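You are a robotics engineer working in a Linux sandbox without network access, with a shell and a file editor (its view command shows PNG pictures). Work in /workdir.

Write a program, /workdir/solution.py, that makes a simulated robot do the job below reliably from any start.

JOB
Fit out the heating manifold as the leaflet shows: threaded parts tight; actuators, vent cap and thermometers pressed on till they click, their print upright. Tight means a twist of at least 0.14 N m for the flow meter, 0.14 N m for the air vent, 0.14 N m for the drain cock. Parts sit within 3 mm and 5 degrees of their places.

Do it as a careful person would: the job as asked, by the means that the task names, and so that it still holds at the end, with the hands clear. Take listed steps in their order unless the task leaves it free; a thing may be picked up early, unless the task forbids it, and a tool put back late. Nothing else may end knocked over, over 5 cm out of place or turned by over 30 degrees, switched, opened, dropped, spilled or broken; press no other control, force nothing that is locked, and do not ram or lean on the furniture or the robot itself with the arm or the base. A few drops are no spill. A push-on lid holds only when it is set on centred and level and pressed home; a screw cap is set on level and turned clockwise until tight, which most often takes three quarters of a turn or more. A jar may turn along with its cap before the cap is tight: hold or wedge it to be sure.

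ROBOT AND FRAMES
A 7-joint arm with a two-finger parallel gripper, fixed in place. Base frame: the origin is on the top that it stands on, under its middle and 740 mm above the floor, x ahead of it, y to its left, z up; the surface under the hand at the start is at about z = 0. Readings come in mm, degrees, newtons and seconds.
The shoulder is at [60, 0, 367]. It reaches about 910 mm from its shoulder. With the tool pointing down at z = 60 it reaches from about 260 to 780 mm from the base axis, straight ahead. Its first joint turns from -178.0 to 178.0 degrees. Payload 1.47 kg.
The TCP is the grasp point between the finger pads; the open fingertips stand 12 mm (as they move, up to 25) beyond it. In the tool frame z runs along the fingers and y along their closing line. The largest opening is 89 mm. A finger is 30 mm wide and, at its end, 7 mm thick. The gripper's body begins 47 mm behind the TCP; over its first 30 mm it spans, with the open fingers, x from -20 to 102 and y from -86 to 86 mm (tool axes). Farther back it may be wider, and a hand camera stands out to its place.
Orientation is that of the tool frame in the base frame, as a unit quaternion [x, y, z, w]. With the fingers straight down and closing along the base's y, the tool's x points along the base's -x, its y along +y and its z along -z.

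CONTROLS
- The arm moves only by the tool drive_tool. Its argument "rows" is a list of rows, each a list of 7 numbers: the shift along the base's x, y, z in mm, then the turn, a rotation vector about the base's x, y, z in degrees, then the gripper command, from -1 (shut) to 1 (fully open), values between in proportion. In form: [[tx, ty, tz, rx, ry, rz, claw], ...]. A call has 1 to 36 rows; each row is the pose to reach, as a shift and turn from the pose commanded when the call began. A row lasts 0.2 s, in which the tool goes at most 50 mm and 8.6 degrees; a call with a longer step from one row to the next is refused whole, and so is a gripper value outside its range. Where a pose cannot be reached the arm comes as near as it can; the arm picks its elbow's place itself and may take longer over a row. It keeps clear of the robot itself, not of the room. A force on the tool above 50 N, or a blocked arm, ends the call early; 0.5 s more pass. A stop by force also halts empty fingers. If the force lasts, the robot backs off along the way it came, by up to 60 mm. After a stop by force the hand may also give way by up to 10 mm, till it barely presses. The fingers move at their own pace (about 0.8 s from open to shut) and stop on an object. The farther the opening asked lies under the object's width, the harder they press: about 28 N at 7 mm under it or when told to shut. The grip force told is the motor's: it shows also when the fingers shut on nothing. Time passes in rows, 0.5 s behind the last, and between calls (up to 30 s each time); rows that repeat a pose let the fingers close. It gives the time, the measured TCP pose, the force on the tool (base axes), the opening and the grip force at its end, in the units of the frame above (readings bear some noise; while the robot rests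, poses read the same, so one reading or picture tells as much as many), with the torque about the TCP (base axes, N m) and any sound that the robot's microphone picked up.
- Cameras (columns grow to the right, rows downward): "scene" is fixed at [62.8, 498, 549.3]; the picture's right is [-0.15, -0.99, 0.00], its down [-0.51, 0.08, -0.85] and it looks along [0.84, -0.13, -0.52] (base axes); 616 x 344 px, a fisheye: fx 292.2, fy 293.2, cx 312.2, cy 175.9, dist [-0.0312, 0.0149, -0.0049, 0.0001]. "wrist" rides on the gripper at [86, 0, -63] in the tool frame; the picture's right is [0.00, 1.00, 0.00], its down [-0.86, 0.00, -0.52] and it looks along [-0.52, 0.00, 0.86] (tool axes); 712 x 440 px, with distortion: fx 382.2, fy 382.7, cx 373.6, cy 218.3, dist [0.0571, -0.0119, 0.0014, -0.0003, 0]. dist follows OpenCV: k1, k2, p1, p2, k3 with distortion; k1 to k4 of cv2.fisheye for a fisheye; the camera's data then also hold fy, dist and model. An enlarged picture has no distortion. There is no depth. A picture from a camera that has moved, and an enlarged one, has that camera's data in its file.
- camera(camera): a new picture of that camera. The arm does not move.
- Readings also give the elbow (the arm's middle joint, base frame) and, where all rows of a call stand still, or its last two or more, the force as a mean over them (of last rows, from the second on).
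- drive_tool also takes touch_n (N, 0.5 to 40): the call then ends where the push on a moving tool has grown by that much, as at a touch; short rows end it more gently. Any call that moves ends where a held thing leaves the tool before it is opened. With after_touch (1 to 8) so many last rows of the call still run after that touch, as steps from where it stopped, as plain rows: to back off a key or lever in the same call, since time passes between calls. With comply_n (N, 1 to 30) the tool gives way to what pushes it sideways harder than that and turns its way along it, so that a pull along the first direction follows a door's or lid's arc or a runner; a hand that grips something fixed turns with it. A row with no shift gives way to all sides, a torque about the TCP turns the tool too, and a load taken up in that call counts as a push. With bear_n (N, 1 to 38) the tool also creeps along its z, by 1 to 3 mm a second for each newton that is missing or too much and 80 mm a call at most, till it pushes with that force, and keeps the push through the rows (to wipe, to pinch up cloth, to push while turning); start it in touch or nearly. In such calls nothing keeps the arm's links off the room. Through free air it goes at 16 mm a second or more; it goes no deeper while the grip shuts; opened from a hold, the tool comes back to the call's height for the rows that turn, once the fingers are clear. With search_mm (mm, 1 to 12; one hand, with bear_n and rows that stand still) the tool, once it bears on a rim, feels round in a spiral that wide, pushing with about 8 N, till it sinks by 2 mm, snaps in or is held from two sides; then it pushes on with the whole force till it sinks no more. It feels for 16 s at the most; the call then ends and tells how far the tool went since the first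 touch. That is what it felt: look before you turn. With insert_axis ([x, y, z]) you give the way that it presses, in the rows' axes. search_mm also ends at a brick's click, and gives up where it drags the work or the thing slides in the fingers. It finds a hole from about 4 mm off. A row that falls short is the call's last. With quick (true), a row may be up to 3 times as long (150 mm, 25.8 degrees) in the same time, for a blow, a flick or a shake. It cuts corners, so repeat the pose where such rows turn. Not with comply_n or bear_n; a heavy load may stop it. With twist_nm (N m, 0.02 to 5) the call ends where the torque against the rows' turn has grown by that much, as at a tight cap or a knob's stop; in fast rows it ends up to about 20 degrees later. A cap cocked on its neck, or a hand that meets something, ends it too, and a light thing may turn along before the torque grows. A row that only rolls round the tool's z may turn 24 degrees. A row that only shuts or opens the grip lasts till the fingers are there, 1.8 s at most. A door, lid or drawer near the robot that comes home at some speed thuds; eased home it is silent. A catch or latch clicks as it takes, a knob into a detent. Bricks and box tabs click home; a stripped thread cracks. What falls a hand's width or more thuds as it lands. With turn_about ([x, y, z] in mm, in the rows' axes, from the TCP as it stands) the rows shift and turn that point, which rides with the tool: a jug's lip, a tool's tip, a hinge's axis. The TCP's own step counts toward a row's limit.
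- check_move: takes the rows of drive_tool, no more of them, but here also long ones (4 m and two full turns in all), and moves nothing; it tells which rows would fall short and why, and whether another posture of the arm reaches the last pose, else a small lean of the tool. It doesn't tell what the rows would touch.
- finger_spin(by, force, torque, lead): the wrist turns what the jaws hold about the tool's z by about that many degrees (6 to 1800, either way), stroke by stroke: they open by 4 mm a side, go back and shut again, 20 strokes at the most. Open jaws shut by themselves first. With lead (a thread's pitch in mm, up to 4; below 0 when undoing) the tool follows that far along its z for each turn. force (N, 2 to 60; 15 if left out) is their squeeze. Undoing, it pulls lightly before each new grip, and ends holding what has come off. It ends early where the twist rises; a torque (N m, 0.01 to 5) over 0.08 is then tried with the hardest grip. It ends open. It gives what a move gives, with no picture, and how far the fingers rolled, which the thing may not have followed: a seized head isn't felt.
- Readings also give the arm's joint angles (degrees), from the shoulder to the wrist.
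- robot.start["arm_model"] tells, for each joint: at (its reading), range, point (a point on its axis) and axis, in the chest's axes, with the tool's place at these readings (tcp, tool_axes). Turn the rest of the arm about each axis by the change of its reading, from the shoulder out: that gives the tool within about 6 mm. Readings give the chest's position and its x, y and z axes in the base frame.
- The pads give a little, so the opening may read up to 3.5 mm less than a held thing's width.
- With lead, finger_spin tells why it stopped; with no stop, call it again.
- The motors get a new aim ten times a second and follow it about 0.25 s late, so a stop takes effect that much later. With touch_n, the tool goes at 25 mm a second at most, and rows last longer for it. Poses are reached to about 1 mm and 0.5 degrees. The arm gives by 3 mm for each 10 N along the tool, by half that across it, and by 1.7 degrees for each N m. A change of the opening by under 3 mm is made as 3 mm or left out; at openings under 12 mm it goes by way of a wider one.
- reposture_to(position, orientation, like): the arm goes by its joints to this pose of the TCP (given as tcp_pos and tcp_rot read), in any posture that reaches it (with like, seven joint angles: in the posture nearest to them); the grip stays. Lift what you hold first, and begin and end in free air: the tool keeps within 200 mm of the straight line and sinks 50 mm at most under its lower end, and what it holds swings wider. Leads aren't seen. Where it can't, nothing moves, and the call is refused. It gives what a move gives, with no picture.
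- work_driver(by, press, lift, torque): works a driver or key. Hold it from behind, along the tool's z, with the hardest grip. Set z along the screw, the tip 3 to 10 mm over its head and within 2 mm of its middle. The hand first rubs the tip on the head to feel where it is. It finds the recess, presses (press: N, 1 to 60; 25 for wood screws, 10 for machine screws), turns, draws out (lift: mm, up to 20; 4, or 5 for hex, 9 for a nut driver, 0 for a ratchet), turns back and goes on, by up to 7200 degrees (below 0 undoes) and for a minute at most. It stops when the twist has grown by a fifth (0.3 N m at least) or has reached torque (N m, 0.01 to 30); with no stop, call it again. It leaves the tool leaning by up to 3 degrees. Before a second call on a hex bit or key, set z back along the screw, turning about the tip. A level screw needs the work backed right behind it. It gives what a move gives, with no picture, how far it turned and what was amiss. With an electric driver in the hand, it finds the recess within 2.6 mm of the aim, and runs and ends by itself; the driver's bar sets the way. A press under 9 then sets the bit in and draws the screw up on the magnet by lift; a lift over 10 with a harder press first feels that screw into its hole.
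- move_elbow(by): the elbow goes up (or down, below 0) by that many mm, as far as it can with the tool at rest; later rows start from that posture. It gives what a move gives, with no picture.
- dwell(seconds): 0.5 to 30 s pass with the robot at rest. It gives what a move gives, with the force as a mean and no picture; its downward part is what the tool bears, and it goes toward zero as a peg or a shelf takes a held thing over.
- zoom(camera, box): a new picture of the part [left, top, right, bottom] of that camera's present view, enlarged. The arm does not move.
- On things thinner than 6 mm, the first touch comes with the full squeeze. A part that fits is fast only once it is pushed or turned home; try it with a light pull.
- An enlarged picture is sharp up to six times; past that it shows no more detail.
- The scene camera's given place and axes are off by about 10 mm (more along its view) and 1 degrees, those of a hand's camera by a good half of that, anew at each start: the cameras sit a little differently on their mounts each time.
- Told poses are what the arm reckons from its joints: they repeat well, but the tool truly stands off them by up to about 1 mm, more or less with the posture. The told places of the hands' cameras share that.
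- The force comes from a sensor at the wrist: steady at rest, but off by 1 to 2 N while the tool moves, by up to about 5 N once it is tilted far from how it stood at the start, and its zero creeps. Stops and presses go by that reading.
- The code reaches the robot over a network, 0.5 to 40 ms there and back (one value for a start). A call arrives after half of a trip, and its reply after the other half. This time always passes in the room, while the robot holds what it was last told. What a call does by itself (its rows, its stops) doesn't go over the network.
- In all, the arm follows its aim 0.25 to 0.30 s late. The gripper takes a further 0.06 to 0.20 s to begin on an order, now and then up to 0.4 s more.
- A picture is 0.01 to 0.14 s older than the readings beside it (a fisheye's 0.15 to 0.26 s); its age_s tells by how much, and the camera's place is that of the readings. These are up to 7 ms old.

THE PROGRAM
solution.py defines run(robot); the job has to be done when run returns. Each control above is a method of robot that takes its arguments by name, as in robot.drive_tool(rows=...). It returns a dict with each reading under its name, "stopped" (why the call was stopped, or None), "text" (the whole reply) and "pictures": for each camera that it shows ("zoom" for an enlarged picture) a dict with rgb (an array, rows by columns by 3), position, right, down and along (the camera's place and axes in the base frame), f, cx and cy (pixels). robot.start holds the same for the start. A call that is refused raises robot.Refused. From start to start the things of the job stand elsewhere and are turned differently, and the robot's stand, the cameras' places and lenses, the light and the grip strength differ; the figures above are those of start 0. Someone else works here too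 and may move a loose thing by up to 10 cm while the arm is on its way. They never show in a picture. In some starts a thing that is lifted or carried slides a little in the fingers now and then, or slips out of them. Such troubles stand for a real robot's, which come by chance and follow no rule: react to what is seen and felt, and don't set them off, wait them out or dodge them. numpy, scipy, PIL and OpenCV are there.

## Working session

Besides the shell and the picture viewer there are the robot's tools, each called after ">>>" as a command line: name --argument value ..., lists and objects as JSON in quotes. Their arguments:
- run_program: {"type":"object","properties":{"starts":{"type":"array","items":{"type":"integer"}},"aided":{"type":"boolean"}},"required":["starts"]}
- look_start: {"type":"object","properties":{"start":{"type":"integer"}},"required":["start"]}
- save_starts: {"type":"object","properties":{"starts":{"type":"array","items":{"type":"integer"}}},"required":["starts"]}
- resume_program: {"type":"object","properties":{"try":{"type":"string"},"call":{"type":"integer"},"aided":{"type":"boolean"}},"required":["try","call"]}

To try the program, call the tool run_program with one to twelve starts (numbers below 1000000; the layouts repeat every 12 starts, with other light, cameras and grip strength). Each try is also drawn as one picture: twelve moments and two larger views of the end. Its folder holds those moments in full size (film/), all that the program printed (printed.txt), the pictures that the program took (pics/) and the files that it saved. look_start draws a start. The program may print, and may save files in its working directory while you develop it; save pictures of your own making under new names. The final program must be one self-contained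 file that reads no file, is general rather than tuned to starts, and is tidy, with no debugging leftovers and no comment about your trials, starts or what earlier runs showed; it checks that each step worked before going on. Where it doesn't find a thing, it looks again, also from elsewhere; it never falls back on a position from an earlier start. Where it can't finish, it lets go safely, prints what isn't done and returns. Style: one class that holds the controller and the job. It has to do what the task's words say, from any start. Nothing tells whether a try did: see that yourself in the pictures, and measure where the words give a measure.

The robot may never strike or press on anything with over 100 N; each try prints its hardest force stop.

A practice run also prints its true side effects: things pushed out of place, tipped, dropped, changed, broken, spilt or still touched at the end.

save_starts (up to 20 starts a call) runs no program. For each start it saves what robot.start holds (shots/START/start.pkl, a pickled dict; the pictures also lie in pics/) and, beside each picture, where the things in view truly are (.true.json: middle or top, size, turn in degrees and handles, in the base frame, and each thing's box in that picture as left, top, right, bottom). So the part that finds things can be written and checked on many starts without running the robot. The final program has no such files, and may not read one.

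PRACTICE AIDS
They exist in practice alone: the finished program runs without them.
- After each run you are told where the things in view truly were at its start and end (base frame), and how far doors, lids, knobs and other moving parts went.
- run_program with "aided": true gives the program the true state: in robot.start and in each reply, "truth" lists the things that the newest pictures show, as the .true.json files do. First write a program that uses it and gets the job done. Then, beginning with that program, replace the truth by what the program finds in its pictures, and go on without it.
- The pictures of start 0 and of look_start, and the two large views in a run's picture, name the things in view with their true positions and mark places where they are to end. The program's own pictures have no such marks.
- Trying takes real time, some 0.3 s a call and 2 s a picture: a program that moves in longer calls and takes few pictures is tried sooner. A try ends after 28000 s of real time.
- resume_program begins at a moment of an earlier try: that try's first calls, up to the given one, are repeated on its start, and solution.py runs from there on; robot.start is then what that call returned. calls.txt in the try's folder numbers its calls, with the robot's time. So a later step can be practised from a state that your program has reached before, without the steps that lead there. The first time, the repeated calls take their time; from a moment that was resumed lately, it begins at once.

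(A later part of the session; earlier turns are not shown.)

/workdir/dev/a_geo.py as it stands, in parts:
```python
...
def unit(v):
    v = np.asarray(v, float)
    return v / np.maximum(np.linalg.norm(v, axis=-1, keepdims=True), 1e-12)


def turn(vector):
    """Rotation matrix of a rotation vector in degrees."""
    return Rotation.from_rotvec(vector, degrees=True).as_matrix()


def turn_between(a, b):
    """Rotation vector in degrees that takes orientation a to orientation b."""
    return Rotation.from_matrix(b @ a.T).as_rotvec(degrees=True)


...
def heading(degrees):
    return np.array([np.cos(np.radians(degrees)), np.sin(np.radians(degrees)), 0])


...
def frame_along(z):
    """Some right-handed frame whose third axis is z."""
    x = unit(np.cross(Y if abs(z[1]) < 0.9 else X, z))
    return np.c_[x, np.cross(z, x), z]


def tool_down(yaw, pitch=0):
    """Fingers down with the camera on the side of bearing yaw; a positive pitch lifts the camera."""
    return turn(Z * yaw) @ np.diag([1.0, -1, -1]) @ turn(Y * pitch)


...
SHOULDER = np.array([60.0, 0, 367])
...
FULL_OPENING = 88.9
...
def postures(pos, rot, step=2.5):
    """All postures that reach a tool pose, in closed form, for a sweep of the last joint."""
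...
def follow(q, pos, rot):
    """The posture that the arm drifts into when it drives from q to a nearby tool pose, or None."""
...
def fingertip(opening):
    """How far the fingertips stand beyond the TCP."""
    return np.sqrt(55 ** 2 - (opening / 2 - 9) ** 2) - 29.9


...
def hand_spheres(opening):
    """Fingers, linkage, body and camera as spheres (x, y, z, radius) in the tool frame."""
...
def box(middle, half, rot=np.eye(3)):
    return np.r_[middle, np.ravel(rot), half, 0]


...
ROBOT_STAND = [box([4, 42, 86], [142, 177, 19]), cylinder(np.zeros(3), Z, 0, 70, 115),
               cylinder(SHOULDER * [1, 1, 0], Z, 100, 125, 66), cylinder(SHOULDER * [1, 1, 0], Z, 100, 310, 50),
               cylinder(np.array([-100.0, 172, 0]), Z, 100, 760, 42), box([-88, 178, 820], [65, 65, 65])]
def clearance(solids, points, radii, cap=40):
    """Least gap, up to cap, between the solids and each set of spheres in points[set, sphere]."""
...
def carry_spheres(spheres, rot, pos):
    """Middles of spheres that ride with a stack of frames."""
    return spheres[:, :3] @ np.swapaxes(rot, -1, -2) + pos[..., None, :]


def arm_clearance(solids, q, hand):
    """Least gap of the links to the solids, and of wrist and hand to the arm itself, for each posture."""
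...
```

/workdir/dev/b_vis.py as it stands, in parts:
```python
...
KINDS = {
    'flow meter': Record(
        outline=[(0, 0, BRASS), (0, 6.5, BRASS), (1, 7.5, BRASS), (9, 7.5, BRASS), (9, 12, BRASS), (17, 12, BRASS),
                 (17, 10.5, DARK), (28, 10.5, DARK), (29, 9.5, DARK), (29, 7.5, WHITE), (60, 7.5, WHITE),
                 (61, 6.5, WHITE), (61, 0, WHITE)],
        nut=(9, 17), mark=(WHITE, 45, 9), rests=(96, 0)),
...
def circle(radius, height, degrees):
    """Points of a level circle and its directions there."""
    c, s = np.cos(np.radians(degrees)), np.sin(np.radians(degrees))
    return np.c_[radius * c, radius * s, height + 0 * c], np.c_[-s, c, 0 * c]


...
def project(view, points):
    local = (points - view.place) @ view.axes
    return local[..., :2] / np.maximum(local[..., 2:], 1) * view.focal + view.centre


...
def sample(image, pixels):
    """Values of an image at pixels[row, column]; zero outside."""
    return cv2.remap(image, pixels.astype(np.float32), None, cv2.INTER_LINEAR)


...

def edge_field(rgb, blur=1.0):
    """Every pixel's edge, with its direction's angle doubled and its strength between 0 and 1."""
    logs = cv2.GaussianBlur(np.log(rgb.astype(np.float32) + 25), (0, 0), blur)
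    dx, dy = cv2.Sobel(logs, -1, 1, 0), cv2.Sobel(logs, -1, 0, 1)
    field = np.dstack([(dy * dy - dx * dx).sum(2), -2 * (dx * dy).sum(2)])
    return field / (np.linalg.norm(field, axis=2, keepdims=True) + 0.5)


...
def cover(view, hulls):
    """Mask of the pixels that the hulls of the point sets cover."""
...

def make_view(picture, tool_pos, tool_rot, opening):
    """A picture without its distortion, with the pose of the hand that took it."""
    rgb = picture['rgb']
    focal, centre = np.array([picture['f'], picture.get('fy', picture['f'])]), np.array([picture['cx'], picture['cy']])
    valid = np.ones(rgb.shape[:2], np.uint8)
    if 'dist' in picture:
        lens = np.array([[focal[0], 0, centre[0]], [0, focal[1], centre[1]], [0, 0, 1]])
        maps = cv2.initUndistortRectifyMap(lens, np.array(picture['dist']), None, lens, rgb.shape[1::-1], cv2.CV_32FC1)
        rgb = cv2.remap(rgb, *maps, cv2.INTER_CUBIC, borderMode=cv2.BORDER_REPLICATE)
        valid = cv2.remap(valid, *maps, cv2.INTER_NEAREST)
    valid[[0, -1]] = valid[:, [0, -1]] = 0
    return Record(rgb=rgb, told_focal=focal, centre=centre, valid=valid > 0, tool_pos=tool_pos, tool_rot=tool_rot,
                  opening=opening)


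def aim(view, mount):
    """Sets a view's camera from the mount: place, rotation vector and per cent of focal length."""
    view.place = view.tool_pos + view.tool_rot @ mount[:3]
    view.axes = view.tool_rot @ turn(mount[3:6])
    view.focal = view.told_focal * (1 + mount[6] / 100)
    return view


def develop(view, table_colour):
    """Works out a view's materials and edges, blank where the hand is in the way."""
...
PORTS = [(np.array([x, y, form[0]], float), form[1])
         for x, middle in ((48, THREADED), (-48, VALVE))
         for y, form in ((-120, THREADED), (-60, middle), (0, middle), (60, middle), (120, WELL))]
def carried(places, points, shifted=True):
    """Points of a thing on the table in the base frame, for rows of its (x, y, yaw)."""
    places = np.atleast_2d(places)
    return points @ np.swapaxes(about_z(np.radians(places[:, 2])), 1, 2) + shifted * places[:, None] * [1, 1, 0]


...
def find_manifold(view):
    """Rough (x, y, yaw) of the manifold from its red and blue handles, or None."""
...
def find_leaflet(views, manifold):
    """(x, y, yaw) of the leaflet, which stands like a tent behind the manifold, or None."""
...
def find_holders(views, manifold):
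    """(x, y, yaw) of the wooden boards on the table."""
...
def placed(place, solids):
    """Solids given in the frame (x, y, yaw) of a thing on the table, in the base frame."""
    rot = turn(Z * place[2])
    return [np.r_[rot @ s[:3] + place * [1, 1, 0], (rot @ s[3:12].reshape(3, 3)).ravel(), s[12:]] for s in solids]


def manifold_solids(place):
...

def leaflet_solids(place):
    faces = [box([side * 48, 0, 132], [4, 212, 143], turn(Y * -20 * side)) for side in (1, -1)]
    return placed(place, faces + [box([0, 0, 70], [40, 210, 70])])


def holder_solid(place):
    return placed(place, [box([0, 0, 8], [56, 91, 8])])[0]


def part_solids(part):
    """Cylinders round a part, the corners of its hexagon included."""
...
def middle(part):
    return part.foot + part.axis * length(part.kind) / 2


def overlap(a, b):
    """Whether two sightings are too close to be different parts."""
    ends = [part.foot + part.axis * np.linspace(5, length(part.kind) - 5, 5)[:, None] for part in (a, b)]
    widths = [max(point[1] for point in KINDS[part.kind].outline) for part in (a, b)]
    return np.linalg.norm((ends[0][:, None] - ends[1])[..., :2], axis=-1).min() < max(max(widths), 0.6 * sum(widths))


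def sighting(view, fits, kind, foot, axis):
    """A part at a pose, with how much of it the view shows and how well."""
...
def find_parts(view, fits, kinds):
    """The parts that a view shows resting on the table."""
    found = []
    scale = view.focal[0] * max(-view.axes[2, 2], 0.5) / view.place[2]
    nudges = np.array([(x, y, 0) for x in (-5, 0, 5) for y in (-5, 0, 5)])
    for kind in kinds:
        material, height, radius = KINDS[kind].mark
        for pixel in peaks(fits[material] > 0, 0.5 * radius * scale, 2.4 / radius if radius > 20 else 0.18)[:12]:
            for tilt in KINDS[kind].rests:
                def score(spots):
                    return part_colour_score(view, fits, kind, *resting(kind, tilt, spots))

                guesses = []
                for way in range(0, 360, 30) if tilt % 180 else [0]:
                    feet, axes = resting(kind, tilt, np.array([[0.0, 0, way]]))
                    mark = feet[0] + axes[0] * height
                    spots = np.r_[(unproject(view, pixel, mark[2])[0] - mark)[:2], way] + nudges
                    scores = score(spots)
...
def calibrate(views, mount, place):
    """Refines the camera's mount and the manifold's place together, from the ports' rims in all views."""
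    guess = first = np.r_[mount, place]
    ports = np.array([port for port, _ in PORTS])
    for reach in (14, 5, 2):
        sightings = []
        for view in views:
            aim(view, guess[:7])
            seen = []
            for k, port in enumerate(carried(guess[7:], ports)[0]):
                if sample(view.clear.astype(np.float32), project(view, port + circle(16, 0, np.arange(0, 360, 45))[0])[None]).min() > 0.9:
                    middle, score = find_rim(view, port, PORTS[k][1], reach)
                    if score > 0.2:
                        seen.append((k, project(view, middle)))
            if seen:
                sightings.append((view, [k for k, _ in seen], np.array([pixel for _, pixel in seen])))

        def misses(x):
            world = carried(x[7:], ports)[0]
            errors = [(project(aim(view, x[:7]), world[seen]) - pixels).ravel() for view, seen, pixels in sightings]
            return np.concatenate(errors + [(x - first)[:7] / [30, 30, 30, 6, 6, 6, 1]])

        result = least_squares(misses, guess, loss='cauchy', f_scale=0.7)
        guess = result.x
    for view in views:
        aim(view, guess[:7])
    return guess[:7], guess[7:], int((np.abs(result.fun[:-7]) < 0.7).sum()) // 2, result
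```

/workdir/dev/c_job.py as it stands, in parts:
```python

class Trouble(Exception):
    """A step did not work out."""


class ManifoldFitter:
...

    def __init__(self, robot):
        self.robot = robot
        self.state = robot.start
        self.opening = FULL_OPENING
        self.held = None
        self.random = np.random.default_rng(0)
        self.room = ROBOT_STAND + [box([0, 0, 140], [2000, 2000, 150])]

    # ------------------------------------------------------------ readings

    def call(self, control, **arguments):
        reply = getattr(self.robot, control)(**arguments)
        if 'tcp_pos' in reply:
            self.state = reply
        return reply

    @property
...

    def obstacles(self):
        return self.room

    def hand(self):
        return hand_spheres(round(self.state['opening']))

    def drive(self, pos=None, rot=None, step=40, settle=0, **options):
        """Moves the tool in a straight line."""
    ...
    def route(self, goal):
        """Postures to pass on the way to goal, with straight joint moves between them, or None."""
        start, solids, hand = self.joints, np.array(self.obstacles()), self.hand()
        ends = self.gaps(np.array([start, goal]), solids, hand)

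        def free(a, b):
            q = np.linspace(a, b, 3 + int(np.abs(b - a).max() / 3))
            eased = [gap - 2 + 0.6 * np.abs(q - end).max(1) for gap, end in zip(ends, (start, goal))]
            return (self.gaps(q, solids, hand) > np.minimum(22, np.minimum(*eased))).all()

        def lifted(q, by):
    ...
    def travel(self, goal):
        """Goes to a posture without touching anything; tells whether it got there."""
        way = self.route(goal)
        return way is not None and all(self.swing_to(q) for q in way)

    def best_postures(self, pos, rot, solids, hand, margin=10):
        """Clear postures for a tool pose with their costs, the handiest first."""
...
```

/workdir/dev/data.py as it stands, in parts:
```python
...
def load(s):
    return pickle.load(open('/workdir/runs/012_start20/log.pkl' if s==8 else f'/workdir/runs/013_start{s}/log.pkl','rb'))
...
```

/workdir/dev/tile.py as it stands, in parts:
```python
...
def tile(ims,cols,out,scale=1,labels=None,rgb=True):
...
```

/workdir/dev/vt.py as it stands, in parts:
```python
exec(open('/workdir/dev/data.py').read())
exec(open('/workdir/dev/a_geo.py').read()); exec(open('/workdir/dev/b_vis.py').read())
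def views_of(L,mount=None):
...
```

View /workdir/v/a.png

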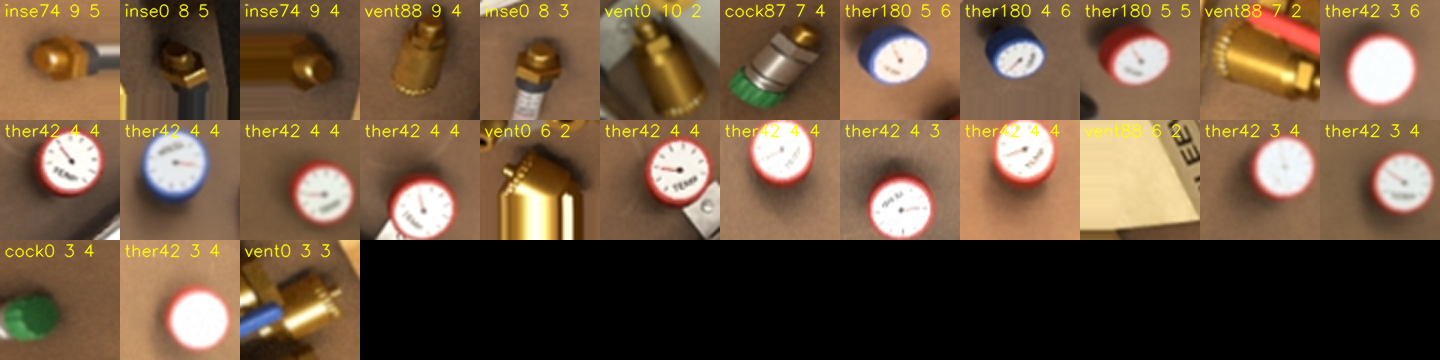

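```bash
cd /workdir && python3 - <<'E'
s=open('dev/b_vis.py').read()
s=s.replace("""    nudges = np.array([(x, y, 0) for x in (-5, 0, 5) for y in (-5, 0, 5)])
    for kind in kinds:
        material, height, radius = KINDS[kind].mark
""","""    for kind in kinds:
        material, height, radius = KINDS[kind].mark
        steps = (-14, -7, 0, 7, 14) if radius > 20 else (-5, 0, 5)
        nudges = np.array([(x, y, 0) for x in steps for y in steps])
""")
s=s.replace("    return guess[:7], guess[7:], int((np.abs(result.fun[:-7]) < 0.7).sum()) // 2, result","    return guess[:7], guess[7:], int((np.abs(result.fun[:-7]) < 0.7).sum()) // 2")
s=s.replace('''def edge_field(''','''def brownish(rgb):
    """The pixels that may be the table's top."""
    pixels = rgb[::4, ::4].reshape(-1, 3) + 1.0
    ratios = pixels[:, :2] / pixels[:, 1:]
    return pixels[((ratios > 1.16) & (ratios < 1.7)).all(1) & (pixels[:, 1] > 45)]


def edge_field(''')
s=s.replace('''def leaflet_solids(''','''def bench_solids(place):
    """The walls behind and beside the bench that the manifold is screwed to, and what stands at its far end."""
    return placed(place, [box([620, 0, 500], [200, 1200, 500]), box([0, 830, 500], [1200, 200, 500]),
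                          box([0, -900, 70], [900, 290, 70]), box([365, -520, 55], [60, 95, 55])])


def leaflet_solids(''')
open('dev/b_vis.py','w').write(s)
E
cat > dev/b_grip.py <<'E'


# ---------------------------------------------------------------- grasps

# width: what the fingers close on; pad: height of the middle of the grip; floor: the fingers stay above it.
GRIPS = {
    'flow meter': Record(width=21, pad=24, floor=18.5),
    'drain cock': Record(width=28.5, pad=48, floor=20),
    'air vent': Record(width=34.5, pad=46, floor=20),
    'actuator': Record(width=40, pad=38, floor=12),
    'valve insert': Record(width=22, pad=23, floor=15.5),
    'lock ring': Record(width=28.5, pad=11, floor=3),
    'vent cap': Record(width=15, pad=12, floor=3.5),
    'red thermometer': Record(width=39, pad=25, floor=17),
    'blue thermometer': Record(width=39, pad=25, floor=17),
}
TABLE_TOP = box([0, 0, -100], [2000, 2000, 100])
HOVER = 70


def grasp_pose(kind, lean, flip):
    """Tool orientation and position in the part's frame, for a hand that leans off the axis towards x."""
    grip, tilt = GRIPS[kind], turn(Y * lean)
    sine, cosine = tilt[0, 2], tilt[2, 2]
    tip = Z * grip.pad - 8 * tilt[:, 2]
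    if lean <= 90:
        tip[2] = max(tip[2], grip.floor + max(11.5 * sine, 15 * sine - 12 * cosine))
    return tilt @ tool_down(180 * flip), tip + tilt[:, 2] * fingertip(grip.width)


def grasps(part, leans):
    """Ways to close the fingers round a part that keep them off the table."""
    up = Z - part.axis * part.axis[2]
    lying = np.linalg.norm(up) > 0.3
    frame = np.c_[unit(up), np.cross(part.axis, unit(up)), part.axis] if lying else frame_along(part.axis)
    width = GRIPS[part.kind].width
    for lean in leans:
        for flip in (0, 1) if lean or lying else (0,):
            for roll in (0, 15, -15, 30, -30) if lying else range(0, 360, 15):
                own = frame @ turn(Z * roll)
                rot, pos = grasp_pose(part.kind, lean, flip)
                if (own @ rot)[2, 2] > -0.25:
                    continue
                fingers = np.vstack([hand_spheres(width)[:20], hand_spheres(width + 14)[:20]]) * [1, 1, 1, 1]
                fingers = np.vstack([fingers, fingers * [1, -1, 1, 1]])
                lowest = (carry_spheres(fingers, own @ rot, part.foot + own @ pos)[:, 2] - fingers[:, 3]).min()
                rise = max(0, 1.5 - lowest)
                pos = pos + (X * rise / own[2, 0] if lying else Z * rise / own[2, 2])
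                if rise <= (8 * rot[0, 2] * -1 + 1.5 if lying else 2):
                    yield Record(lean=lean, flip=flip, hold=(rot, pos), rot=own @ rot, pos=part.foot + own @ pos,
                                 cost=0.15 * lean + 0.6 * abs(roll) * lying + 1.5 * rise)


def held_spheres(kind, hold):
    """Spheres in the tool frame that take in a held part."""
    rot, pos = hold
    spheres = []
    for band in part_solids(Record(kind=kind, foot=np.zeros(3), axis=Z)):
        radius, half = band[12], band[14]
        size = max(min(radius, half), 3)
        rim = circle(radius - size, 0, np.arange(0, 360, 45))[0] if radius > size + 1 else np.zeros((1, 3))
        for height in np.linspace(size - half, half - size, int(half / size + 0.5)) if half > size else [0]:
            spheres += [(*((band[:3] + Z * height + point - pos) @ rot), size) for point in rim]
    return np.array(spheres)


def sweep_gap(solids, spheres, rot, pos, way, cap=12):
    """Least gap of spheres that ride with the tool while it shifts from pos by way."""
    stops = pos + np.linspace(0, 1, 2 + int(np.linalg.norm(way) / 14))[:, None] * way
    return clearance(solids, carry_spheres(spheres, rot, stops), spheres[:, 3], cap).min()
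E
python3 - <<'E'
s=open('/workdir/dev/c_job.py').read()
a=s.index("    def __init__"); b=s.index("    # ------------------------------------------------------------ readings")
s=s[:a]+'''    def __init__(self, robot):
        self.robot = robot
        self.state = robot.start
        self.opening = FULL_OPENING
        self.held = None
        self.random = np.random.default_rng(0)
        self.room = ROBOT_STAND + [box([0, 0, 140], [2000, 2000, 150])]
        self.loose, self.fitted = [], []
        self.manifold = self.table_colour = None
        picture = robot.start['pictures']['wrist']
        self.camera_rot = self.rot.T @ camera_axes(picture)
        self.mount = np.r_[(picture['position'] - self.pos) @ self.rot, turn_between(np.eye(3), self.camera_rot), 0]

'''+s[b:]
s=s.replace('''    def obstacles(self):
        return self.room

    def hand(self):
        return hand_spheres(round(self.state['opening']))
''','''    def obstacles(self, but=None):
        parts = [part for part in self.loose + self.fitted if part is not but]
        return np.array(self.room + [solid for part in parts for solid in part_solids(part)])

    def hand(self):
        spheres = hand_spheres(round(self.state['opening']))
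        return spheres if self.held is None else np.vstack([spheres, held_spheres(self.held.kind, self.held.hold)])

    def set_fingers(self, opening):
        self.opening = opening
        return self.drive()
''')
s=s.replace("self.joints, np.array(self.obstacles()), self.hand()","self.joints, np.vstack([self.obstacles(), TABLE_TOP]), self.hand()")
s+='''
    def reach(self, pos, rot, ways, solids, hand):
        """Cost and postures for a tool pose and its shifts by each of ways, or None."""
        solids = np.vstack([solids, TABLE_TOP])
        for cost, q in self.best_postures(pos, rot, solids, hand, 6)[:4]:
            others = [follow(q, pos + way, rot) for way in ways]
            if all(other is not None for other in others):
                if arm_clearance(solids, np.array([q] + others), hand[hand[:, 3] > 10]).min() > 6:
                    return cost, [q] + others
        return None

    # ------------------------------------------------------------ looking

    def snap(self, zoom_on=None, span=0):
        """A view from the wrist camera; with zoom_on, an enlarged one of span mm round that point."""
        if zoom_on is None:
            picture = self.call('camera', camera='wrist')['pictures']['wrist']
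        else:
            plain = self.robot.start_lens
            local = (zoom_on - self.pos - self.rot @ self.mount[:3]) @ self.rot @ turn(self.mount[3:6])
            size = np.array(plain['rgb'].shape[1::-1])
            half = np.minimum(size / size[1] * max(plain['f'] * span / 2 / local[2], 38), size / 2 - 1)
            centre = np.clip(local[:2] / local[2] * plain['f'] + (plain['cx'], plain['cy']), half, size - half - 1)
            picture = self.call('zoom', camera='wrist', box=np.r_[centre - half, centre + half].astype(int).tolist())['pictures']['zoom']
        view = aim(make_view(picture, self.pos, camera_axes(picture) @ self.camera_rot.T, self.state['opening']), self.mount)
        return view if self.table_colour is None else develop(view, self.table_colour)

    def look_at(self, target, distance, slants=(0, 18, 35), bearings=range(0, 360, 30), pitch=None):
        """Takes the camera to where it sees a point, from that far and that much off the vertical."""
        solids, hand = self.obstacles(), self.hand()
        sight = turn(self.mount[3:6]) @ unit([0, -0.12, 1])
        upright = np.degrees(np.arctan2(-sight[0], sight[2]))
        options = []
        for rank, slant in enumerate(slants):
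            for yaw in bearings:
                rot = tool_down(yaw, upright - slant)
                pos = target - rot @ (self.mount[:3] + sight * distance)
                ray = target - rot @ sight * np.arange(30, distance, 12)[:, None]
                if (clearance(solids, ray[None], np.array([8.0]))[0] > 0 and (ray[:, 2] > 0).all()
                        and sweep_gap(np.vstack([solids, TABLE_TOP]), hand, rot, pos, 0 * Z, 25) > 18):
                    options += [(cost + 25 * rank, q) for cost, q in self.best_postures(pos, rot, solids, hand, 15)[:1]]
        for _, q in sorted(options, key=lambda option: option[0])[:4]:
            if self.travel(q):
                return self.snap()
        return None

    def open_ground(self, view):
        """Mask of the pixels in which a view shows the bench's top with nothing fixed before it."""
        top = carried(self.manifold, np.array([[x, y, 0] for x in (-375, 410) for y in (-600, 600)]))[0]
        return view.clear & cover(view, [top]) & ~cover(view, map(corners, self.obstacles_fixed()))

    def obstacles_fixed(self):
        return self.room + [solid for part in self.fitted for solid in part_solids(part)]

    def note_parts(self, view):
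        """Brings the list of loose parts up to date with a view; gives the mask of the ground that it shows."""
        ground = self.open_ground(view)
        fits = view.fits * ground
        for part in list(self.loose):
            now = sighting(view, fits, part.kind, part.foot, part.axis)
            if now.shown > 0.6 and now.match < -0.2:
                self.loose = [other for other in self.loose if other is not part]
        for part in find_parts(view, fits, [kind for kind in KINDS if self.to_fit(kind)]):
            part.trust = part.shown ** 2 * (part.outline + part.match) / np.linalg.norm(view.place - part.foot) ** 0.5
            same = [other for other in self.loose if overlap(part, other)]
            if all(part.trust > 0.8 * other.trust for other in same):
                self.loose = [other for other in self.loose if not overlap(part, other)] + [part]
        return ground

    def to_fit(self, kind):
        """How many parts of a kind are still to be fitted."""
        return sum(step[0] == kind for step in STEPS) - sum(part.kind == kind for part in self.fitted)

    def missing(self):
        return [kind for kind in KINDS if sum(part.kind == kind for part in self.loose) < self.to_fit(kind)]

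    def search(self, wanted, near=None, views=()):
        """Looks over the bench, then again from closer and other sides, until wanted() holds."""
        cells = carried(self.manifold, np.mgrid[-350:390:20, -580:581:20, 12:13].reshape(3, -1).T)[0]
        cells = cells[clearance(self.room, cells[:, None], np.array([6.0])) > 0]
        for distance, slants in ((440, (0, 18, 35, -18)), (300, (22, -15, 40, 0))):
            unseen = cells

            def left_out_by(view):
                shown = cv2.erode(self.note_parts(view).astype(np.float32), np.ones((5, 5)))
                shown[:25] = shown[-25:] = shown[:, :25] = shown[:, -25:] = 0
                return unseen[(sample(shown, project(view, unseen)[None])[0] < 0.5)
                              | (np.linalg.norm(unseen - view.place, axis=1) > 1.4 * distance)] if len(unseen) else unseen

            for view in views:
                unseen = left_out_by(view)
            views = ()
            for _ in range(16):
                if wanted() or len(unseen) < 3:
                    break
                crowd = np.exp(-(np.linalg.norm(unseen[:, None] - unseen, axis=2) / (0.3 * distance)) ** 2).sum(1)
                centre = self.manifold * [1, 1, 0] if near is None else near
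                target = unseen[(crowd * np.exp(-np.linalg.norm(unseen - centre, axis=1) / 250)).argmax()]
                view = self.look_at(target, distance, slants)
                unseen = unseen[np.linalg.norm(unseen - target, axis=1) > 50]
                if view is not None:
                    unseen = left_out_by(view)
            if wanted():
                return True
        return False

    def survey(self):
        """Finds the manifold, calibrates the camera on its ports, and finds what else is on the bench."""
        self.drive(self.pos * [1, 1, 0] + Z * 400)
        views, place = [], None
        for radius, pitch in ((370, 28), (430, 10)):
            for direction in (45, 15, -15, -45, -75, 75, -110, -140):
                pos, rot = SHOULDER * [1, 1, 0] + heading(direction) * radius + Z * 400, tool_down(direction - 90, pitch)
                if place is None and any(self.travel(q) for _, q in self.best_postures(pos, rot, self.room, self.hand())[:3]):
                    views.append(self.snap())
                    self.table_colour = np.median(np.vstack([brownish(view.rgb) for view in views]), 0)
                    place = find_manifold(develop(views[-1], self.table_colour))
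        if place is None:
            raise Trouble('the manifold was not found')
        self.room = self.room + bench_solids(place)
        centre = place * [1, 1, 0] + Z * 70
        for side in (90, -90, 0, 180):
            views.append(self.look_at(centre, 400, (25, 15, 35), place[2] + side + np.array([0, 25, -25])))
        views = [view for view in views if view is not None]
        self.table_colour = np.median(np.vstack([brownish(view.rgb) for view in views]), 0)
        views = [develop(view, self.table_colour) for view in views]
        self.mount, self.manifold, _ = calibrate(views, self.mount, place)
        leaflet = find_leaflet(views, self.manifold)
        if leaflet is None:
            raise Trouble('the leaflet was not found')
        self.room = ROBOT_STAND + bench_solids(self.manifold) + manifold_solids(self.manifold) + leaflet_solids(leaflet)
        self.room += [holder_solid(holder) for holder in find_holders(views, self.manifold)]
        for side in range(0, 360, 60):
            views.append(self.look_at(self.port(2) if side % 120 else self.port(1), 220, (24, 12), place[2] + side + np.array([0, 20, -20])))
        views = [view for view in views if view is not None]
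        self.mount, self.manifold, agreeing = calibrate(views, self.mount, self.manifold)
        if agreeing < 20:
            raise Trouble('the camera could not be calibrated on the manifold')
        self.room = ROBOT_STAND + bench_solids(self.manifold) + manifold_solids(self.manifold) + leaflet_solids(leaflet)
        self.room += [holder_solid(holder) for holder in find_holders(views, self.manifold)]
        self.search(lambda: not self.missing(), views=views)

    def port(self, number):
        return carried(self.manifold, PORTS[number][0][None])[0, 0]
'''
s=s.replace("plain = self.robot.start_lens","plain = self.lens").replace("        picture = robot.start['pictures']['wrist']\n","        picture = self.lens = robot.start['pictures']['wrist']\n")
s=s.replace('''class Trouble(Exception):''','''# The leaflet's order: the part, its port, and how far above the port's top its foot ends.
STEPS = ([('flow meter', port, -9) for port in (1, 2, 3)] + [('lock ring', port, 8) for port in (1, 2, 3)]
         + [('drain cock', 5, -9), ('air vent', 0, -9), ('vent cap', 0, 46)]
         + [('valve insert', port, -14) for port in (6, 7, 8)] + [('actuator', port, 0) for port in (6, 7, 8)]
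         + [('blue thermometer', 9, -15), ('red thermometer', 4, -15)])


class Trouble(Exception):''')
open('/workdir/dev/c_job.py','w').write(s)
s=open('/workdir/dev/b_vis.py').read()
s=s.replace('''def make_view(''','''def camera_axes(picture):
    return Rotation.from_matrix(np.c_[picture['right'], picture['down'], picture['along']]).as_matrix()


def make_view(''')
open('/workdir/dev/b_vis.py','w').write(s)
E
cat > dev/z_dev.py <<'E'


import pickle, os, time, traceback
np.set_printoptions(precision=1, suppress=True, linewidth=200)


class Dev(ManifoldFitter):
    def __init__(self, robot, resume=None):
        self.calls, self.shots, self.logf, self.truth = 0, 0, open('log.txt', 'w'), {}
        if resume:
            self.__dict__.update(pickle.load(open(f'/workdir/runs/{resume[0]}/ck{resume[1]}.pkl', 'rb')))
            self.robot, self.state = robot, robot.start
        else:
            super().__init__(robot)

    def log(self, *a):
        print(*a, file=self.logf, flush=True)

    def call(self, control, **a):
        brief = {k: v for k, v in a.items() if k not in ('rows', 'like', 'orientation', 'position', 'camera', 'box')}
        if 'rows' in a:
            brief['n'], brief['last'] = len(a['rows']), np.round(a['rows'][-1], 1).tolist()
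        try:
            r = super().call(control, **a)
        except self.robot.Refused as e:
            self.calls += 1
            self.log(self.calls, control, brief, 'REFUSED', e)
            raise
        self.calls += 1
        extra = [l for l in r['text'].split('\n') if not l.startswith(('clock', 'tcp_', 'wrist_force', 'torque:', 'opening', 'finger_force', 'joint angles', 'elbow', 'chest', 'truth'))]
        if 'tcp_pos' in r and control not in ('camera', 'zoom'):
            self.log(self.calls, f"t={r['clock']:.0f}", control[:5], brief, 'p', self.pos, 'F', r['wrist_force'], 'T', r['torque'], 'w', r['opening'], 'g', r['finger_force'], '|', ' '.join(extra)[:400])
        for t in r.get('truth') or []:
            self.truth[t['name'], round(t['centre'][0] / 8), round(t['centre'][1] / 8)] = t
        return r

    def snap(self, *a, **k):
        v = super().snap(*a, **k)
        self.shots += 1
        self.log(self.calls, 'shot', self.shots)
        cv2.imwrite(f's{self.shots:03}.png', v.rgb[:, :, ::-1])
        pickle.dump({k: x for k, x in v.__dict__.items() if k not in ('fits', 'edges', 'clear', 'rgb', 'valid')} | {'T': self.table_colour}, open(f's{self.shots:03}.pkl', 'wb'))
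        return v

    def check(self, note=''):
        pickle.dump({k: v for k, v in self.__dict__.items() if k not in ('robot', 'state', 'logf')}, open(f'ck{self.calls}.pkl', 'wb'))
        self.log('CHECK', self.calls, note)
E
cat > dev/e2.py <<'E'
def run(robot):
    j=Dev(robot); t0=time.process_time()
    j.survey(); j.check()
    print(j.calls,j.shots,j.state['clock'],time.process_time()-t0,j.manifold,j.mount,j.missing())
    for p in j.loose:
        t=min(j.truth.values(),key=lambda t:np.linalg.norm(middle(p)-t['centre']))
        print(p.kind,p.tilt,middle(p),(middle(p)-t['centre'])[:2],t['name'])
E
cat mk.sh; ./mk.sh dev/a_geo.py dev/b_vis.py dev/b_grip.py dev/c_job.py dev/z_dev.py dev/e2.py; python3 -c "import solution"
```

```text
#!/bin/bash
cat "$@" > /workdir/solution.py
```

>>> run_program --starts '[11]' --aided true

```text
start 11: the program ran to its end; ended at 43 s after 24 calls; force stops 0; side effects: none; picture: runs/014_start11/film.png
truly, at the start (base frame, mm): lock ring middle [177.0, 496.0, 7.0], turned 39.0 degrees; valve insert middle [349.0, 241.0, 15.0], turned 70.0 degrees; lock ring middle [231.0, 699.0, 7.0], turned -74.0 degrees; valve insert middle [280.0, 31.0, 15.0], turned 87.0 degrees; lock ring middle [132.0, 430.0, 7.0], turned 149.0 degrees; valve insert middle [178.0, -273.0, 15.0], turned -117.0 degrees; flow meter middle [31.0, 377.0, 11.0], turned 8.0 degrees; valve actuator middle [499.0, -115.0, 20.0], turned 79.0 degrees; flow meter middle [416.0, 366.0, 11.0], turned 3.0 degrees; valve actuator middle [278.0, -263.0, 20.0], turned 116.0 degrees; flow meter middle [96.0, 678.0, 11.0], turned -42.0 degrees; valve actuator middle [348.0, -137.0, 20.0], turned -63.0 degrees; red thermometer middle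 [109.0, -228.0, 15.0], turned -154.0 degrees; blue thermometer middle [357.0, 20.0, 15.0], turned -147.0 degrees; air vent middle [420.0, 473.0, 17.0], turned 1.0 degrees; vent cap middle [59.0, 514.0, 7.0], turned -28.0 degrees
truly, at the end (base frame, mm): lock ring middle [177.0, 496.0, 7.0], turned 39.0 degrees; valve insert middle [349.0, 241.0, 15.0], turned 70.0 degrees; lock ring middle [231.0, 699.0, 7.0], turned -74.0 degrees; valve insert middle [280.0, 31.0, 15.0], turned 87.0 degrees; lock ring middle [132.0, 430.0, 7.0], turned 149.0 degrees; valve insert middle [178.0, -273.0, 15.0], turned -117.0 degrees; flow meter middle [31.0, 377.0, 11.0], turned 8.0 degrees; valve actuator middle [499.0, -115.0, 20.0], turned 79.0 degrees; flow meter middle [416.0, 366.0, 11.0], turned 3.0 degrees; valve actuator middle [278.0, -263.0, 20.0], turned 116.0 degrees; flow meter middle [96.0, 678.0, 11.0], turned -42.0 degrees; valve actuator middle [348.0, -137.0, 20.0], turned -63.0 degrees; red thermometer middle [109.0, -228.0, 15.0], turned -154.0 degrees; blue thermometer middle [357.0, 20.0, 15.0], turned -147.0 degrees; air vent middle [420.0, 473.0, 17.0], turned 1.0 degrees; vent cap middle [59.0, 514.0, 7.0], turned -28.0 degrees
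24 10 42.7 10.557048017 [265.8 199.9   0.1] [ 87.2   3.6 -62.6 -25.1 -24.2  87.4  -0.4] []
drain cock 87 [496.9 550.   13.5] [76.9 77. ] air vent
flow meter 96 [416.5 367.8  10.5] [0.5 1.8] flow meter
valve insert 0 [349.7 242.8  14.5] [0.7 1.8] valve insert
air vent 88 [423.  472.4  16.9] [ 3.  -0.6] air vent
flow meter 96 [ 96.6 679.   10.5] [0.6 1. ] flow meter
flow meter 96 [ 31.1 376.3  10.5] [ 0.1 -0.7] flow meter
lock ring 0 [232.4 699.7   7. ] [1.4 0.7] lock ring
lock ring 0 [132.5 430.1   7. ] [0.5 0.1] lock ring
lock ring 0 [177.7 496.3   7. ] [0.7 0.3] lock ring
vent cap 0 [ 58.2 512.4   7. ] [-0.8 -1.6] vent cap
actuator 90 [ 279.3 -263.1   20. ] [ 1.3 -0.1] valve actuator
red thermometer 0 [ 110.  -228.1   14.5] [ 1.  -0.1] red thermometer
valve insert 0 [ 178.5 -273.4   14.5] [ 0.5 -0.4] valve insert
actuator 90 [ 498.2 -114.5   20. ] [-0.8  0.5] valve actuator
blue thermometer 0 [355.9  21.1  14.5] [-1.1  1.1] blue thermometer
actuator 90 [ 346.3 -138.4   20. ] [-1.7 -1.4] valve actuator
valve insert 0 [277.5  32.   14.5] [-2.5  1. ] valve insert
```

```bash
cd /workdir && cut -c1-230 runs/014_start11/log.txt | head -12; cat > dev/sh.py <<'E'
import sys,cv2; sys.path.insert(0,'/workdir/dev'); from tile import tile
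import glob
d=sorted(glob.glob('/workdir/runs/'+sys.argv[1]+'*'))[-1]; idx=eval(sys.argv[2]); 
tile([cv2.imread(f'{d}/s{i:03}.png') for i in idx],int(sys.argv[3]),'/workdir/v/a.png',float(sys.argv[4]),[str(i) for i in idx],rgb=False)
E
python3 dev/sh.py 014 "range(1,11)" 4 .5
```

```text
1 t=1 drive {'n': 3, 'last': [0.0, 0.0, 92.6, 0.0, 0.0, 0.0, 1.0]} p [422.1  82.  399.9] F [-0.1, 0.1, -0.4] T [-0.02, 0.0, -0.01] w 88.9 g 0.0 | joints allow a turn about the tool's z of: [340.0, -70.0]
2 t=7 repos {} p [322.  261.2 400.3] F [-0.1, -0.7, 0.1] T [0.09, -0.02, 0.04] w 88.9 g 0.1 | 
3 shot 1
4 t=9 repos {} p [324.  133.8 204.3] F [-0.1, 0.2, -0.2] T [-0.04, -0.01, 0.01] w 88.9 g 0.0 | 
5 shot 2
6 t=11 repos {} p [318.6 191.8 203.6] F [-0.2, 0.0, 0.1] T [0.0, -0.04, -0.01] w 88.9 g 0.1 | 
7 shot 3
8 t=13 repos {} p [317.6 125.5 203.4] F [-0.1, 0.2, -0.2] T [-0.03, -0.01, 0.01] w 88.9 g 0.0 | 
9 shot 4
10 t=15 repos {} p [322.3 182.2 203.3] F [-0.1, 0.1, 0.3] T [-0.02, -0.02, 0.0] w 88.9 g 0.0 | 
11 shot 5
12 t=21 repos {} p [329.4 128.7 203.7] F [-0.3, 0.2, 0.3] T [-0.04, -0.04, 0.0] w 88.9 g 0.2 | 
```

View /workdir/v/a.png

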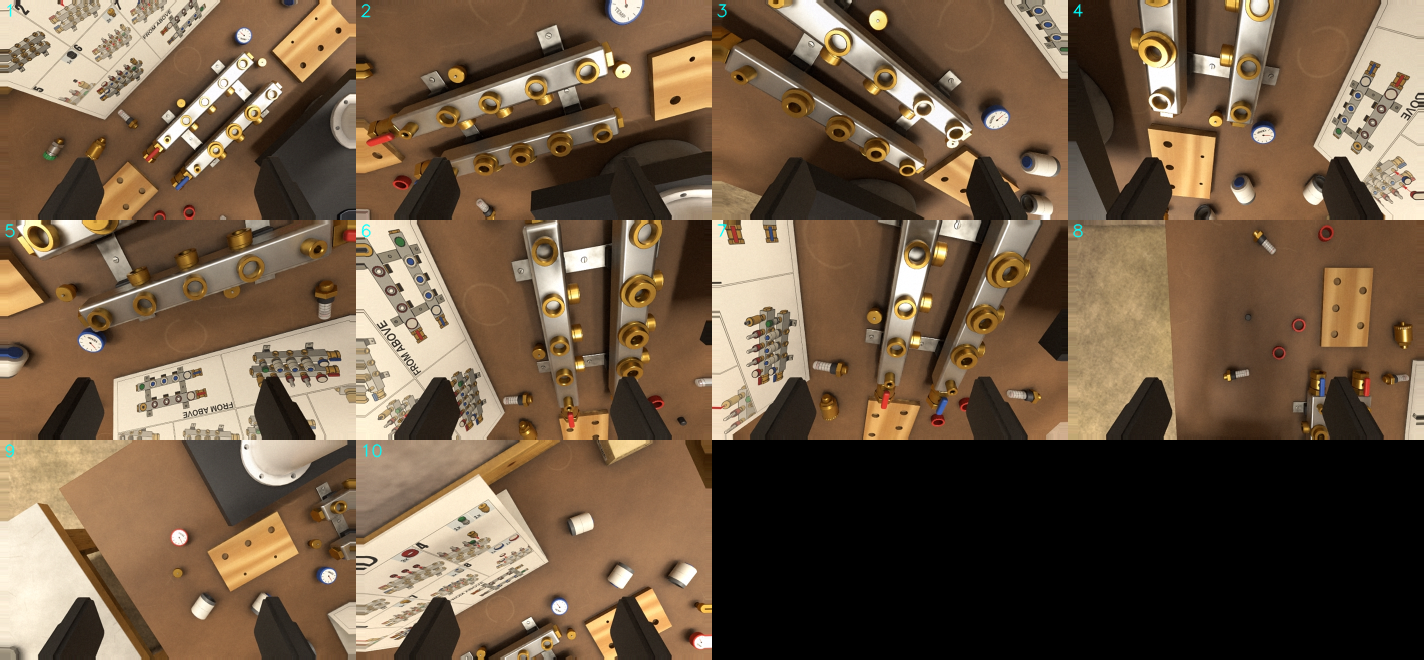

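```bash
cd /workdir && python3 - <<'E'
s=open('dev/b_grip.py').read()
s=s.replace("""                fingers = np.vstack([hand_spheres(width)[:20], hand_spheres(width + 14)[:20]]) * [1, 1, 1, 1]
                fingers = np.vstack([fingers, fingers * [1, -1, 1, 1]])
""","")
s=s.replace("""    width = GRIPS[part.kind].width
    for lean""","""    fingers = np.vstack([hand_spheres(GRIPS[part.kind].width + extra)[:40] for extra in (0, 14)])
    for lean""")
s=s.replace("(8 * rot[0, 2] * -1 + 1.5 if lying else 2)","(1.5 - 8 * rot[0, 2] if lying else 2)")
s=s.replace("rise = max(0, 1.5 - lowest)","rise = max(0, 1.2 - lowest)")
open('dev/b_grip.py','w').write(s)
s=open('dev/c_job.py').read()
s=s.replace("self.room = ROBOT_STAND + [box([0, 0, 140], [2000, 2000, 150])]","self.room = ROBOT_STAND\n        self.unexplored = [box([0, 0, 140], [2000, 2000, 150])]")
s=s.replace("return np.array(self.room + [solid","return np.array(self.room + self.unexplored + [solid")
s=s.replace("clearance(solids, ray[None], np.array([8.0]))[0] > 0 and (ray[:, 2] > 0).all()","clearance(self.obstacles_fixed(), ray[None], np.array([8.0]))[0] > 0")
s=s.replace("self.best_postures(pos, rot, self.room, self.hand())[:3]","self.best_postures(pos, rot, self.obstacles(), self.hand())[:3]")
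s=s.replace("""        self.room += [holder_solid(holder) for holder in find_holders(views, self.manifold)]
        for side""","""        self.unexplored = [box([0, 0, 30], [2000, 2000, 35])]
        for side""")
s=s.replace("""        self.search(lambda: not self.missing(), views=views)
""","""        self.search(lambda: not self.missing(), views=views)
        self.unexplored = []
""")
s+='''
    # ------------------------------------------------------------ taking and placing

    def pick_options(self, part, leans):
        """Grasps with room for the hand on its way in and for the part on its way out, the best first."""
        solids, width, options = self.obstacles(but=part), GRIPS[part.kind].width, []
        for grasp in grasps(part, leans):
            grasp.back = -grasp.rot[:, 2] * HOVER
            closed = hand_spheres(width)
            if (carry_spheres(closed[40:], grasp.rot, grasp.pos)[:, 2] - closed[40:, 3]).min() < 2:
                continue
            gaps = {extra: sweep_gap(solids, hand_spheres(width + extra), grasp.rot, grasp.pos, grasp.back) for extra in (14, 7)}
            extra = 14 if gaps[14] > 4 else 7
            loaded = np.vstack([closed, held_spheres(part.kind, grasp.hold)])
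            out_gap, grasp.out = max(((sweep_gap(solids, loaded, grasp.rot, grasp.pos + 2 * Z, way, 6), way)
                                      for way in (Z * HOVER, grasp.back)), key=lambda item: item[0])
            if gaps[extra] > 1 and out_gap > -1.5:
                grasp.opening = width + extra
                grasp.cost += 5 * max(0, 8 - gaps[14]) + 3 * (6 - out_gap)
                options.append(grasp)
        return sorted(options, key=lambda grasp: grasp.cost)

    def place_options(self, kind, hold, poses, rise, but=None):
        """Ways to bring a held part down to one of poses (frame, foot) and let go of it, the best first."""
        solids, width, options = self.obstacles(but), GRIPS[kind].width, []
        for frame, foot in poses:
            rot, pos = frame @ hold[0], foot + frame @ hold[1]
            others = solids[np.linalg.norm(solids[:, :2] - foot[:2], axis=1) > 4]
            opened = hand_spheres(width + 10)
            gap = sweep_gap(others, opened, rot, pos, -rot[:, 2] * 50) if rot[2, 2] < -0.1 else 0
            if gap > 2.5 and (carry_spheres(opened[40:], rot, pos)[:, 2] - opened[40:, 3]).min() > 2:
                gap = min(gap, sweep_gap(others, hand_spheres(width), rot, pos, Z * rise))
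                if gap > 2.5:
                    options.append(Record(frame=frame, foot=foot, rot=rot, pos=pos, ways=[Z * rise, -rot[:, 2] * 50],
                                          cost=5 * max(0, 10 - gap)))
        return sorted(options, key=lambda option: option.cost)

    def best_reachable(self, options, hand, ways, but=None, most=10):
        """The option that is cheapest with the arm's posture counted in, or None."""
        solids, found = self.obstacles(but), []
        for option in options:
            if len(found) >= most:
                break
            reached = self.reach(option.pos, option.rot, ways(option), solids, hand)
            if reached is not None:
                option.total, option.postures = option.cost + reached[0], reached[1]
                found.append(option)
        return min(found, key=lambda option: option.total, default=None)

    def plan_pick(self, part, leans, poses=None, rise=0):
        """The best grasp of a part; with poses, the best one that also lets it be put at one of them."""
        hand, options, plans = hand_spheres(GRIPS[part.kind].width + 10), self.pick_options(part, leans), []
        for key in {(grasp.lean, grasp.flip) for grasp in options}:
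            grasp = self.best_reachable([grasp for grasp in options if (grasp.lean, grasp.flip) == key], hand,
                                        lambda option: [option.back, option.out], part)
            if grasp is not None and poses is not None:
                place = self.plan_place(part.kind, grasp.hold, poses, rise, part)
                grasp.total += np.inf if place is None else place.total
            if grasp is not None and grasp.total < np.inf:
                plans.append(grasp)
        return min(plans, key=lambda grasp: grasp.total, default=None)

    def plan_place(self, kind, hold, poses, rise, but=None):
        return self.best_reachable(self.place_options(kind, hold, poses, rise, but), hand_spheres(GRIPS[kind].width + 10),
                                   lambda option: option.ways, but, 24)

    def locate(self, part):
        """Looks at a loose part from where the hand is; gives its present sighting or None."""
        view = self.snap()
        known = list(self.loose)
        self.note_parts(view)
        fresh = [other for other in self.loose if other.kind == part.kind and not any(other is old for old in known)
                 and np.linalg.norm(middle(other) - middle(part)) < 30]
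        return min(fresh, key=lambda other: np.linalg.norm(middle(other) - middle(part)), default=None)
'''
open('dev/c_job.py','w').write(s)
E
cat >> dev/z_dev.py <<'E'

    def take(self, part, leans, poses, rise):
        g = self.plan_pick(part, leans, poses, rise)
        self.log('plan', g.lean, g.flip, g.total, g.postures[0], g.hold[1])
        self.set_fingers(g.opening)
        assert self.travel(g.postures[1])
        new = self.locate(part)
        self.log('seen', middle(part), '->', middle(new), part.axis * 100, new.axis * 100, new.match, new.outline)
        g = min((o for o in self.pick_options(new, [g.lean]) if o.flip == g.flip), key=lambda o: np.linalg.norm(turn_between(o.rot, g.rot)))
        self.drive(g.pos + g.back * 0.6, g.rot)
        self.drive(g.pos, g.rot, step=8, touch_n=6)
        self.set_fingers(0)
        self.loose = [p for p in self.loose if p is not new]
        self.held = Record(kind=part.kind, hold=g.hold)
        self.drive(self.pos + g.out, step=20)
        return g

    def upright(self, foot):
        return [(turn(Z * yaw), foot) for yaw in range(0, 360, 15)]
E
cat > dev/e2.py <<'E'
def run(robot):
    j=Dev(robot); t0=time.process_time()
    j.survey(); j.check()
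    print(j.calls,j.shots,j.state['clock'],time.process_time()-t0,j.manifold,j.mount,j.missing())
    part=min((p for p in j.loose if p.kind=='flow meter'),key=lambda p:np.linalg.norm(p.foot-j.port(2)))
    poses=j.upright(j.port(1)-9*Z)
    g=j.take(part,(35,45,55,65),poses,30); j.snap(j.pos,90); j.check('held')
    o=j.plan_place(part.kind,g.hold,poses,30)
    assert j.travel(o.postures[1]); j.drive(o.pos+Z*14,o.rot); j.snap(o.foot+Z*20,90); j.check('above')
    j.log('final',o.pos)
    j.drive(o.pos,o.rot,step=3,touch_n=3); j.call('dwell',seconds=.5); j.snap(o.foot+Z*20,90); j.check('down')
    j.set_fingers(31); j.held=None; j.drive(j.pos+o.ways[1],step=15); j.snap(o.foot+Z*20,90); j.check('released')
    print(time.process_time()-t0)
E
./mk.sh dev/a_geo.py dev/b_vis.py dev/b_grip.py dev/c_job.py dev/z_dev.py dev/e2.py; python3 -c "import solution"
```

```text
(no output)
```

>>> run_program --starts '[11]' --aided true

```text
start 11: the program crashed; ended at 54 s after 29 calls; force stops 0; side effects: none; picture: runs/015_start11/film.png
truly, at the start (base frame, mm): lock ring middle [177.0, 496.0, 7.0], turned 39.0 degrees; valve insert middle [349.0, 241.0, 15.0], turned 70.0 degrees; lock ring middle [231.0, 699.0, 7.0], turned -74.0 degrees; valve insert middle [280.0, 31.0, 15.0], turned 87.0 degrees; lock ring middle [132.0, 430.0, 7.0], turned 149.0 degrees; valve insert middle [178.0, -273.0, 15.0], turned -117.0 degrees; flow meter middle [31.0, 377.0, 11.0], turned 8.0 degrees; valve actuator middle [499.0, -115.0, 20.0], turned 79.0 degrees; flow meter middle [416.0, 366.0, 11.0], turned 3.0 degrees; valve actuator middle [278.0, -263.0, 20.0], turned 116.0 degrees; flow meter middle [96.0, 678.0, 11.0], turned -42.0 degrees;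 valve actuator middle [348.0, -137.0, 20.0], turned -63.0 degrees; red thermometer middle [109.0, -228.0, 15.0], turned -154.0 degrees; blue thermometer middle [357.0, 20.0, 15.0], turned -147.0 degrees; air vent middle [420.0, 473.0, 17.0], turned 1.0 degrees; vent cap middle [59.0, 514.0, 7.0], turned -28.0 degrees
truly, at the end (base frame, mm): lock ring middle [177.0, 496.0, 7.0], turned 39.0 degrees; valve insert middle [349.0, 241.0, 15.0], turned 70.0 degrees; lock ring middle [231.0, 699.0, 7.0], turned -74.0 degrees; valve insert middle [280.0, 31.0, 15.0], turned 87.0 degrees; lock ring middle [132.0, 430.0, 7.0], turned 149.0 degrees; valve insert middle [178.0, -273.0, 15.0], turned -117.0 degrees; flow meter middle [31.0, 377.0, 11.0], turned 8.0 degrees; valve actuator middle [499.0, -115.0, 20.0], turned 79.0 degrees; flow meter middle [416.0, 366.0, 11.0], turned 3.0 degrees; valve actuator middle [278.0, -263.0, 20.0], turned 116.0 degrees; flow meter middle [96.0, 678.0, 11.0], turned -42.0 degrees; valve actuator middle [348.0, -137.0, 20.0], turned -63.0 degrees; red thermometer middle [109.0, -228.0, 15.0], turned -154.0 degrees; blue thermometer middle [357.0, 20.0, 15.0], turned -147.0 degrees; air vent middle [420.0, 473.0, 17.0], turned 1.0 degrees; vent cap middle [59.0, 514.0, 7.0], turned -28.0 degrees
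29 13 54.5 14.045931886000002 [265.8 199.9   0.1] [ 87.7   3.3 -62.2 -25.3 -24.3  87.3  -0.2] []
Traceback (most recent call last):
  File "solution.py", line 1248, in run
    g=j.take(part,(35,45,55,65),poses,30); j.snap(j.pos,90); j.check('held')
  File "solution.py", line 1226, in take
    self.log('plan', g.lean, g.flip, g.total, g.postures[0], g.hold[1])
                     ^^^^^^
AttributeError: 'NoneType' object has no attribute 'lean'
```

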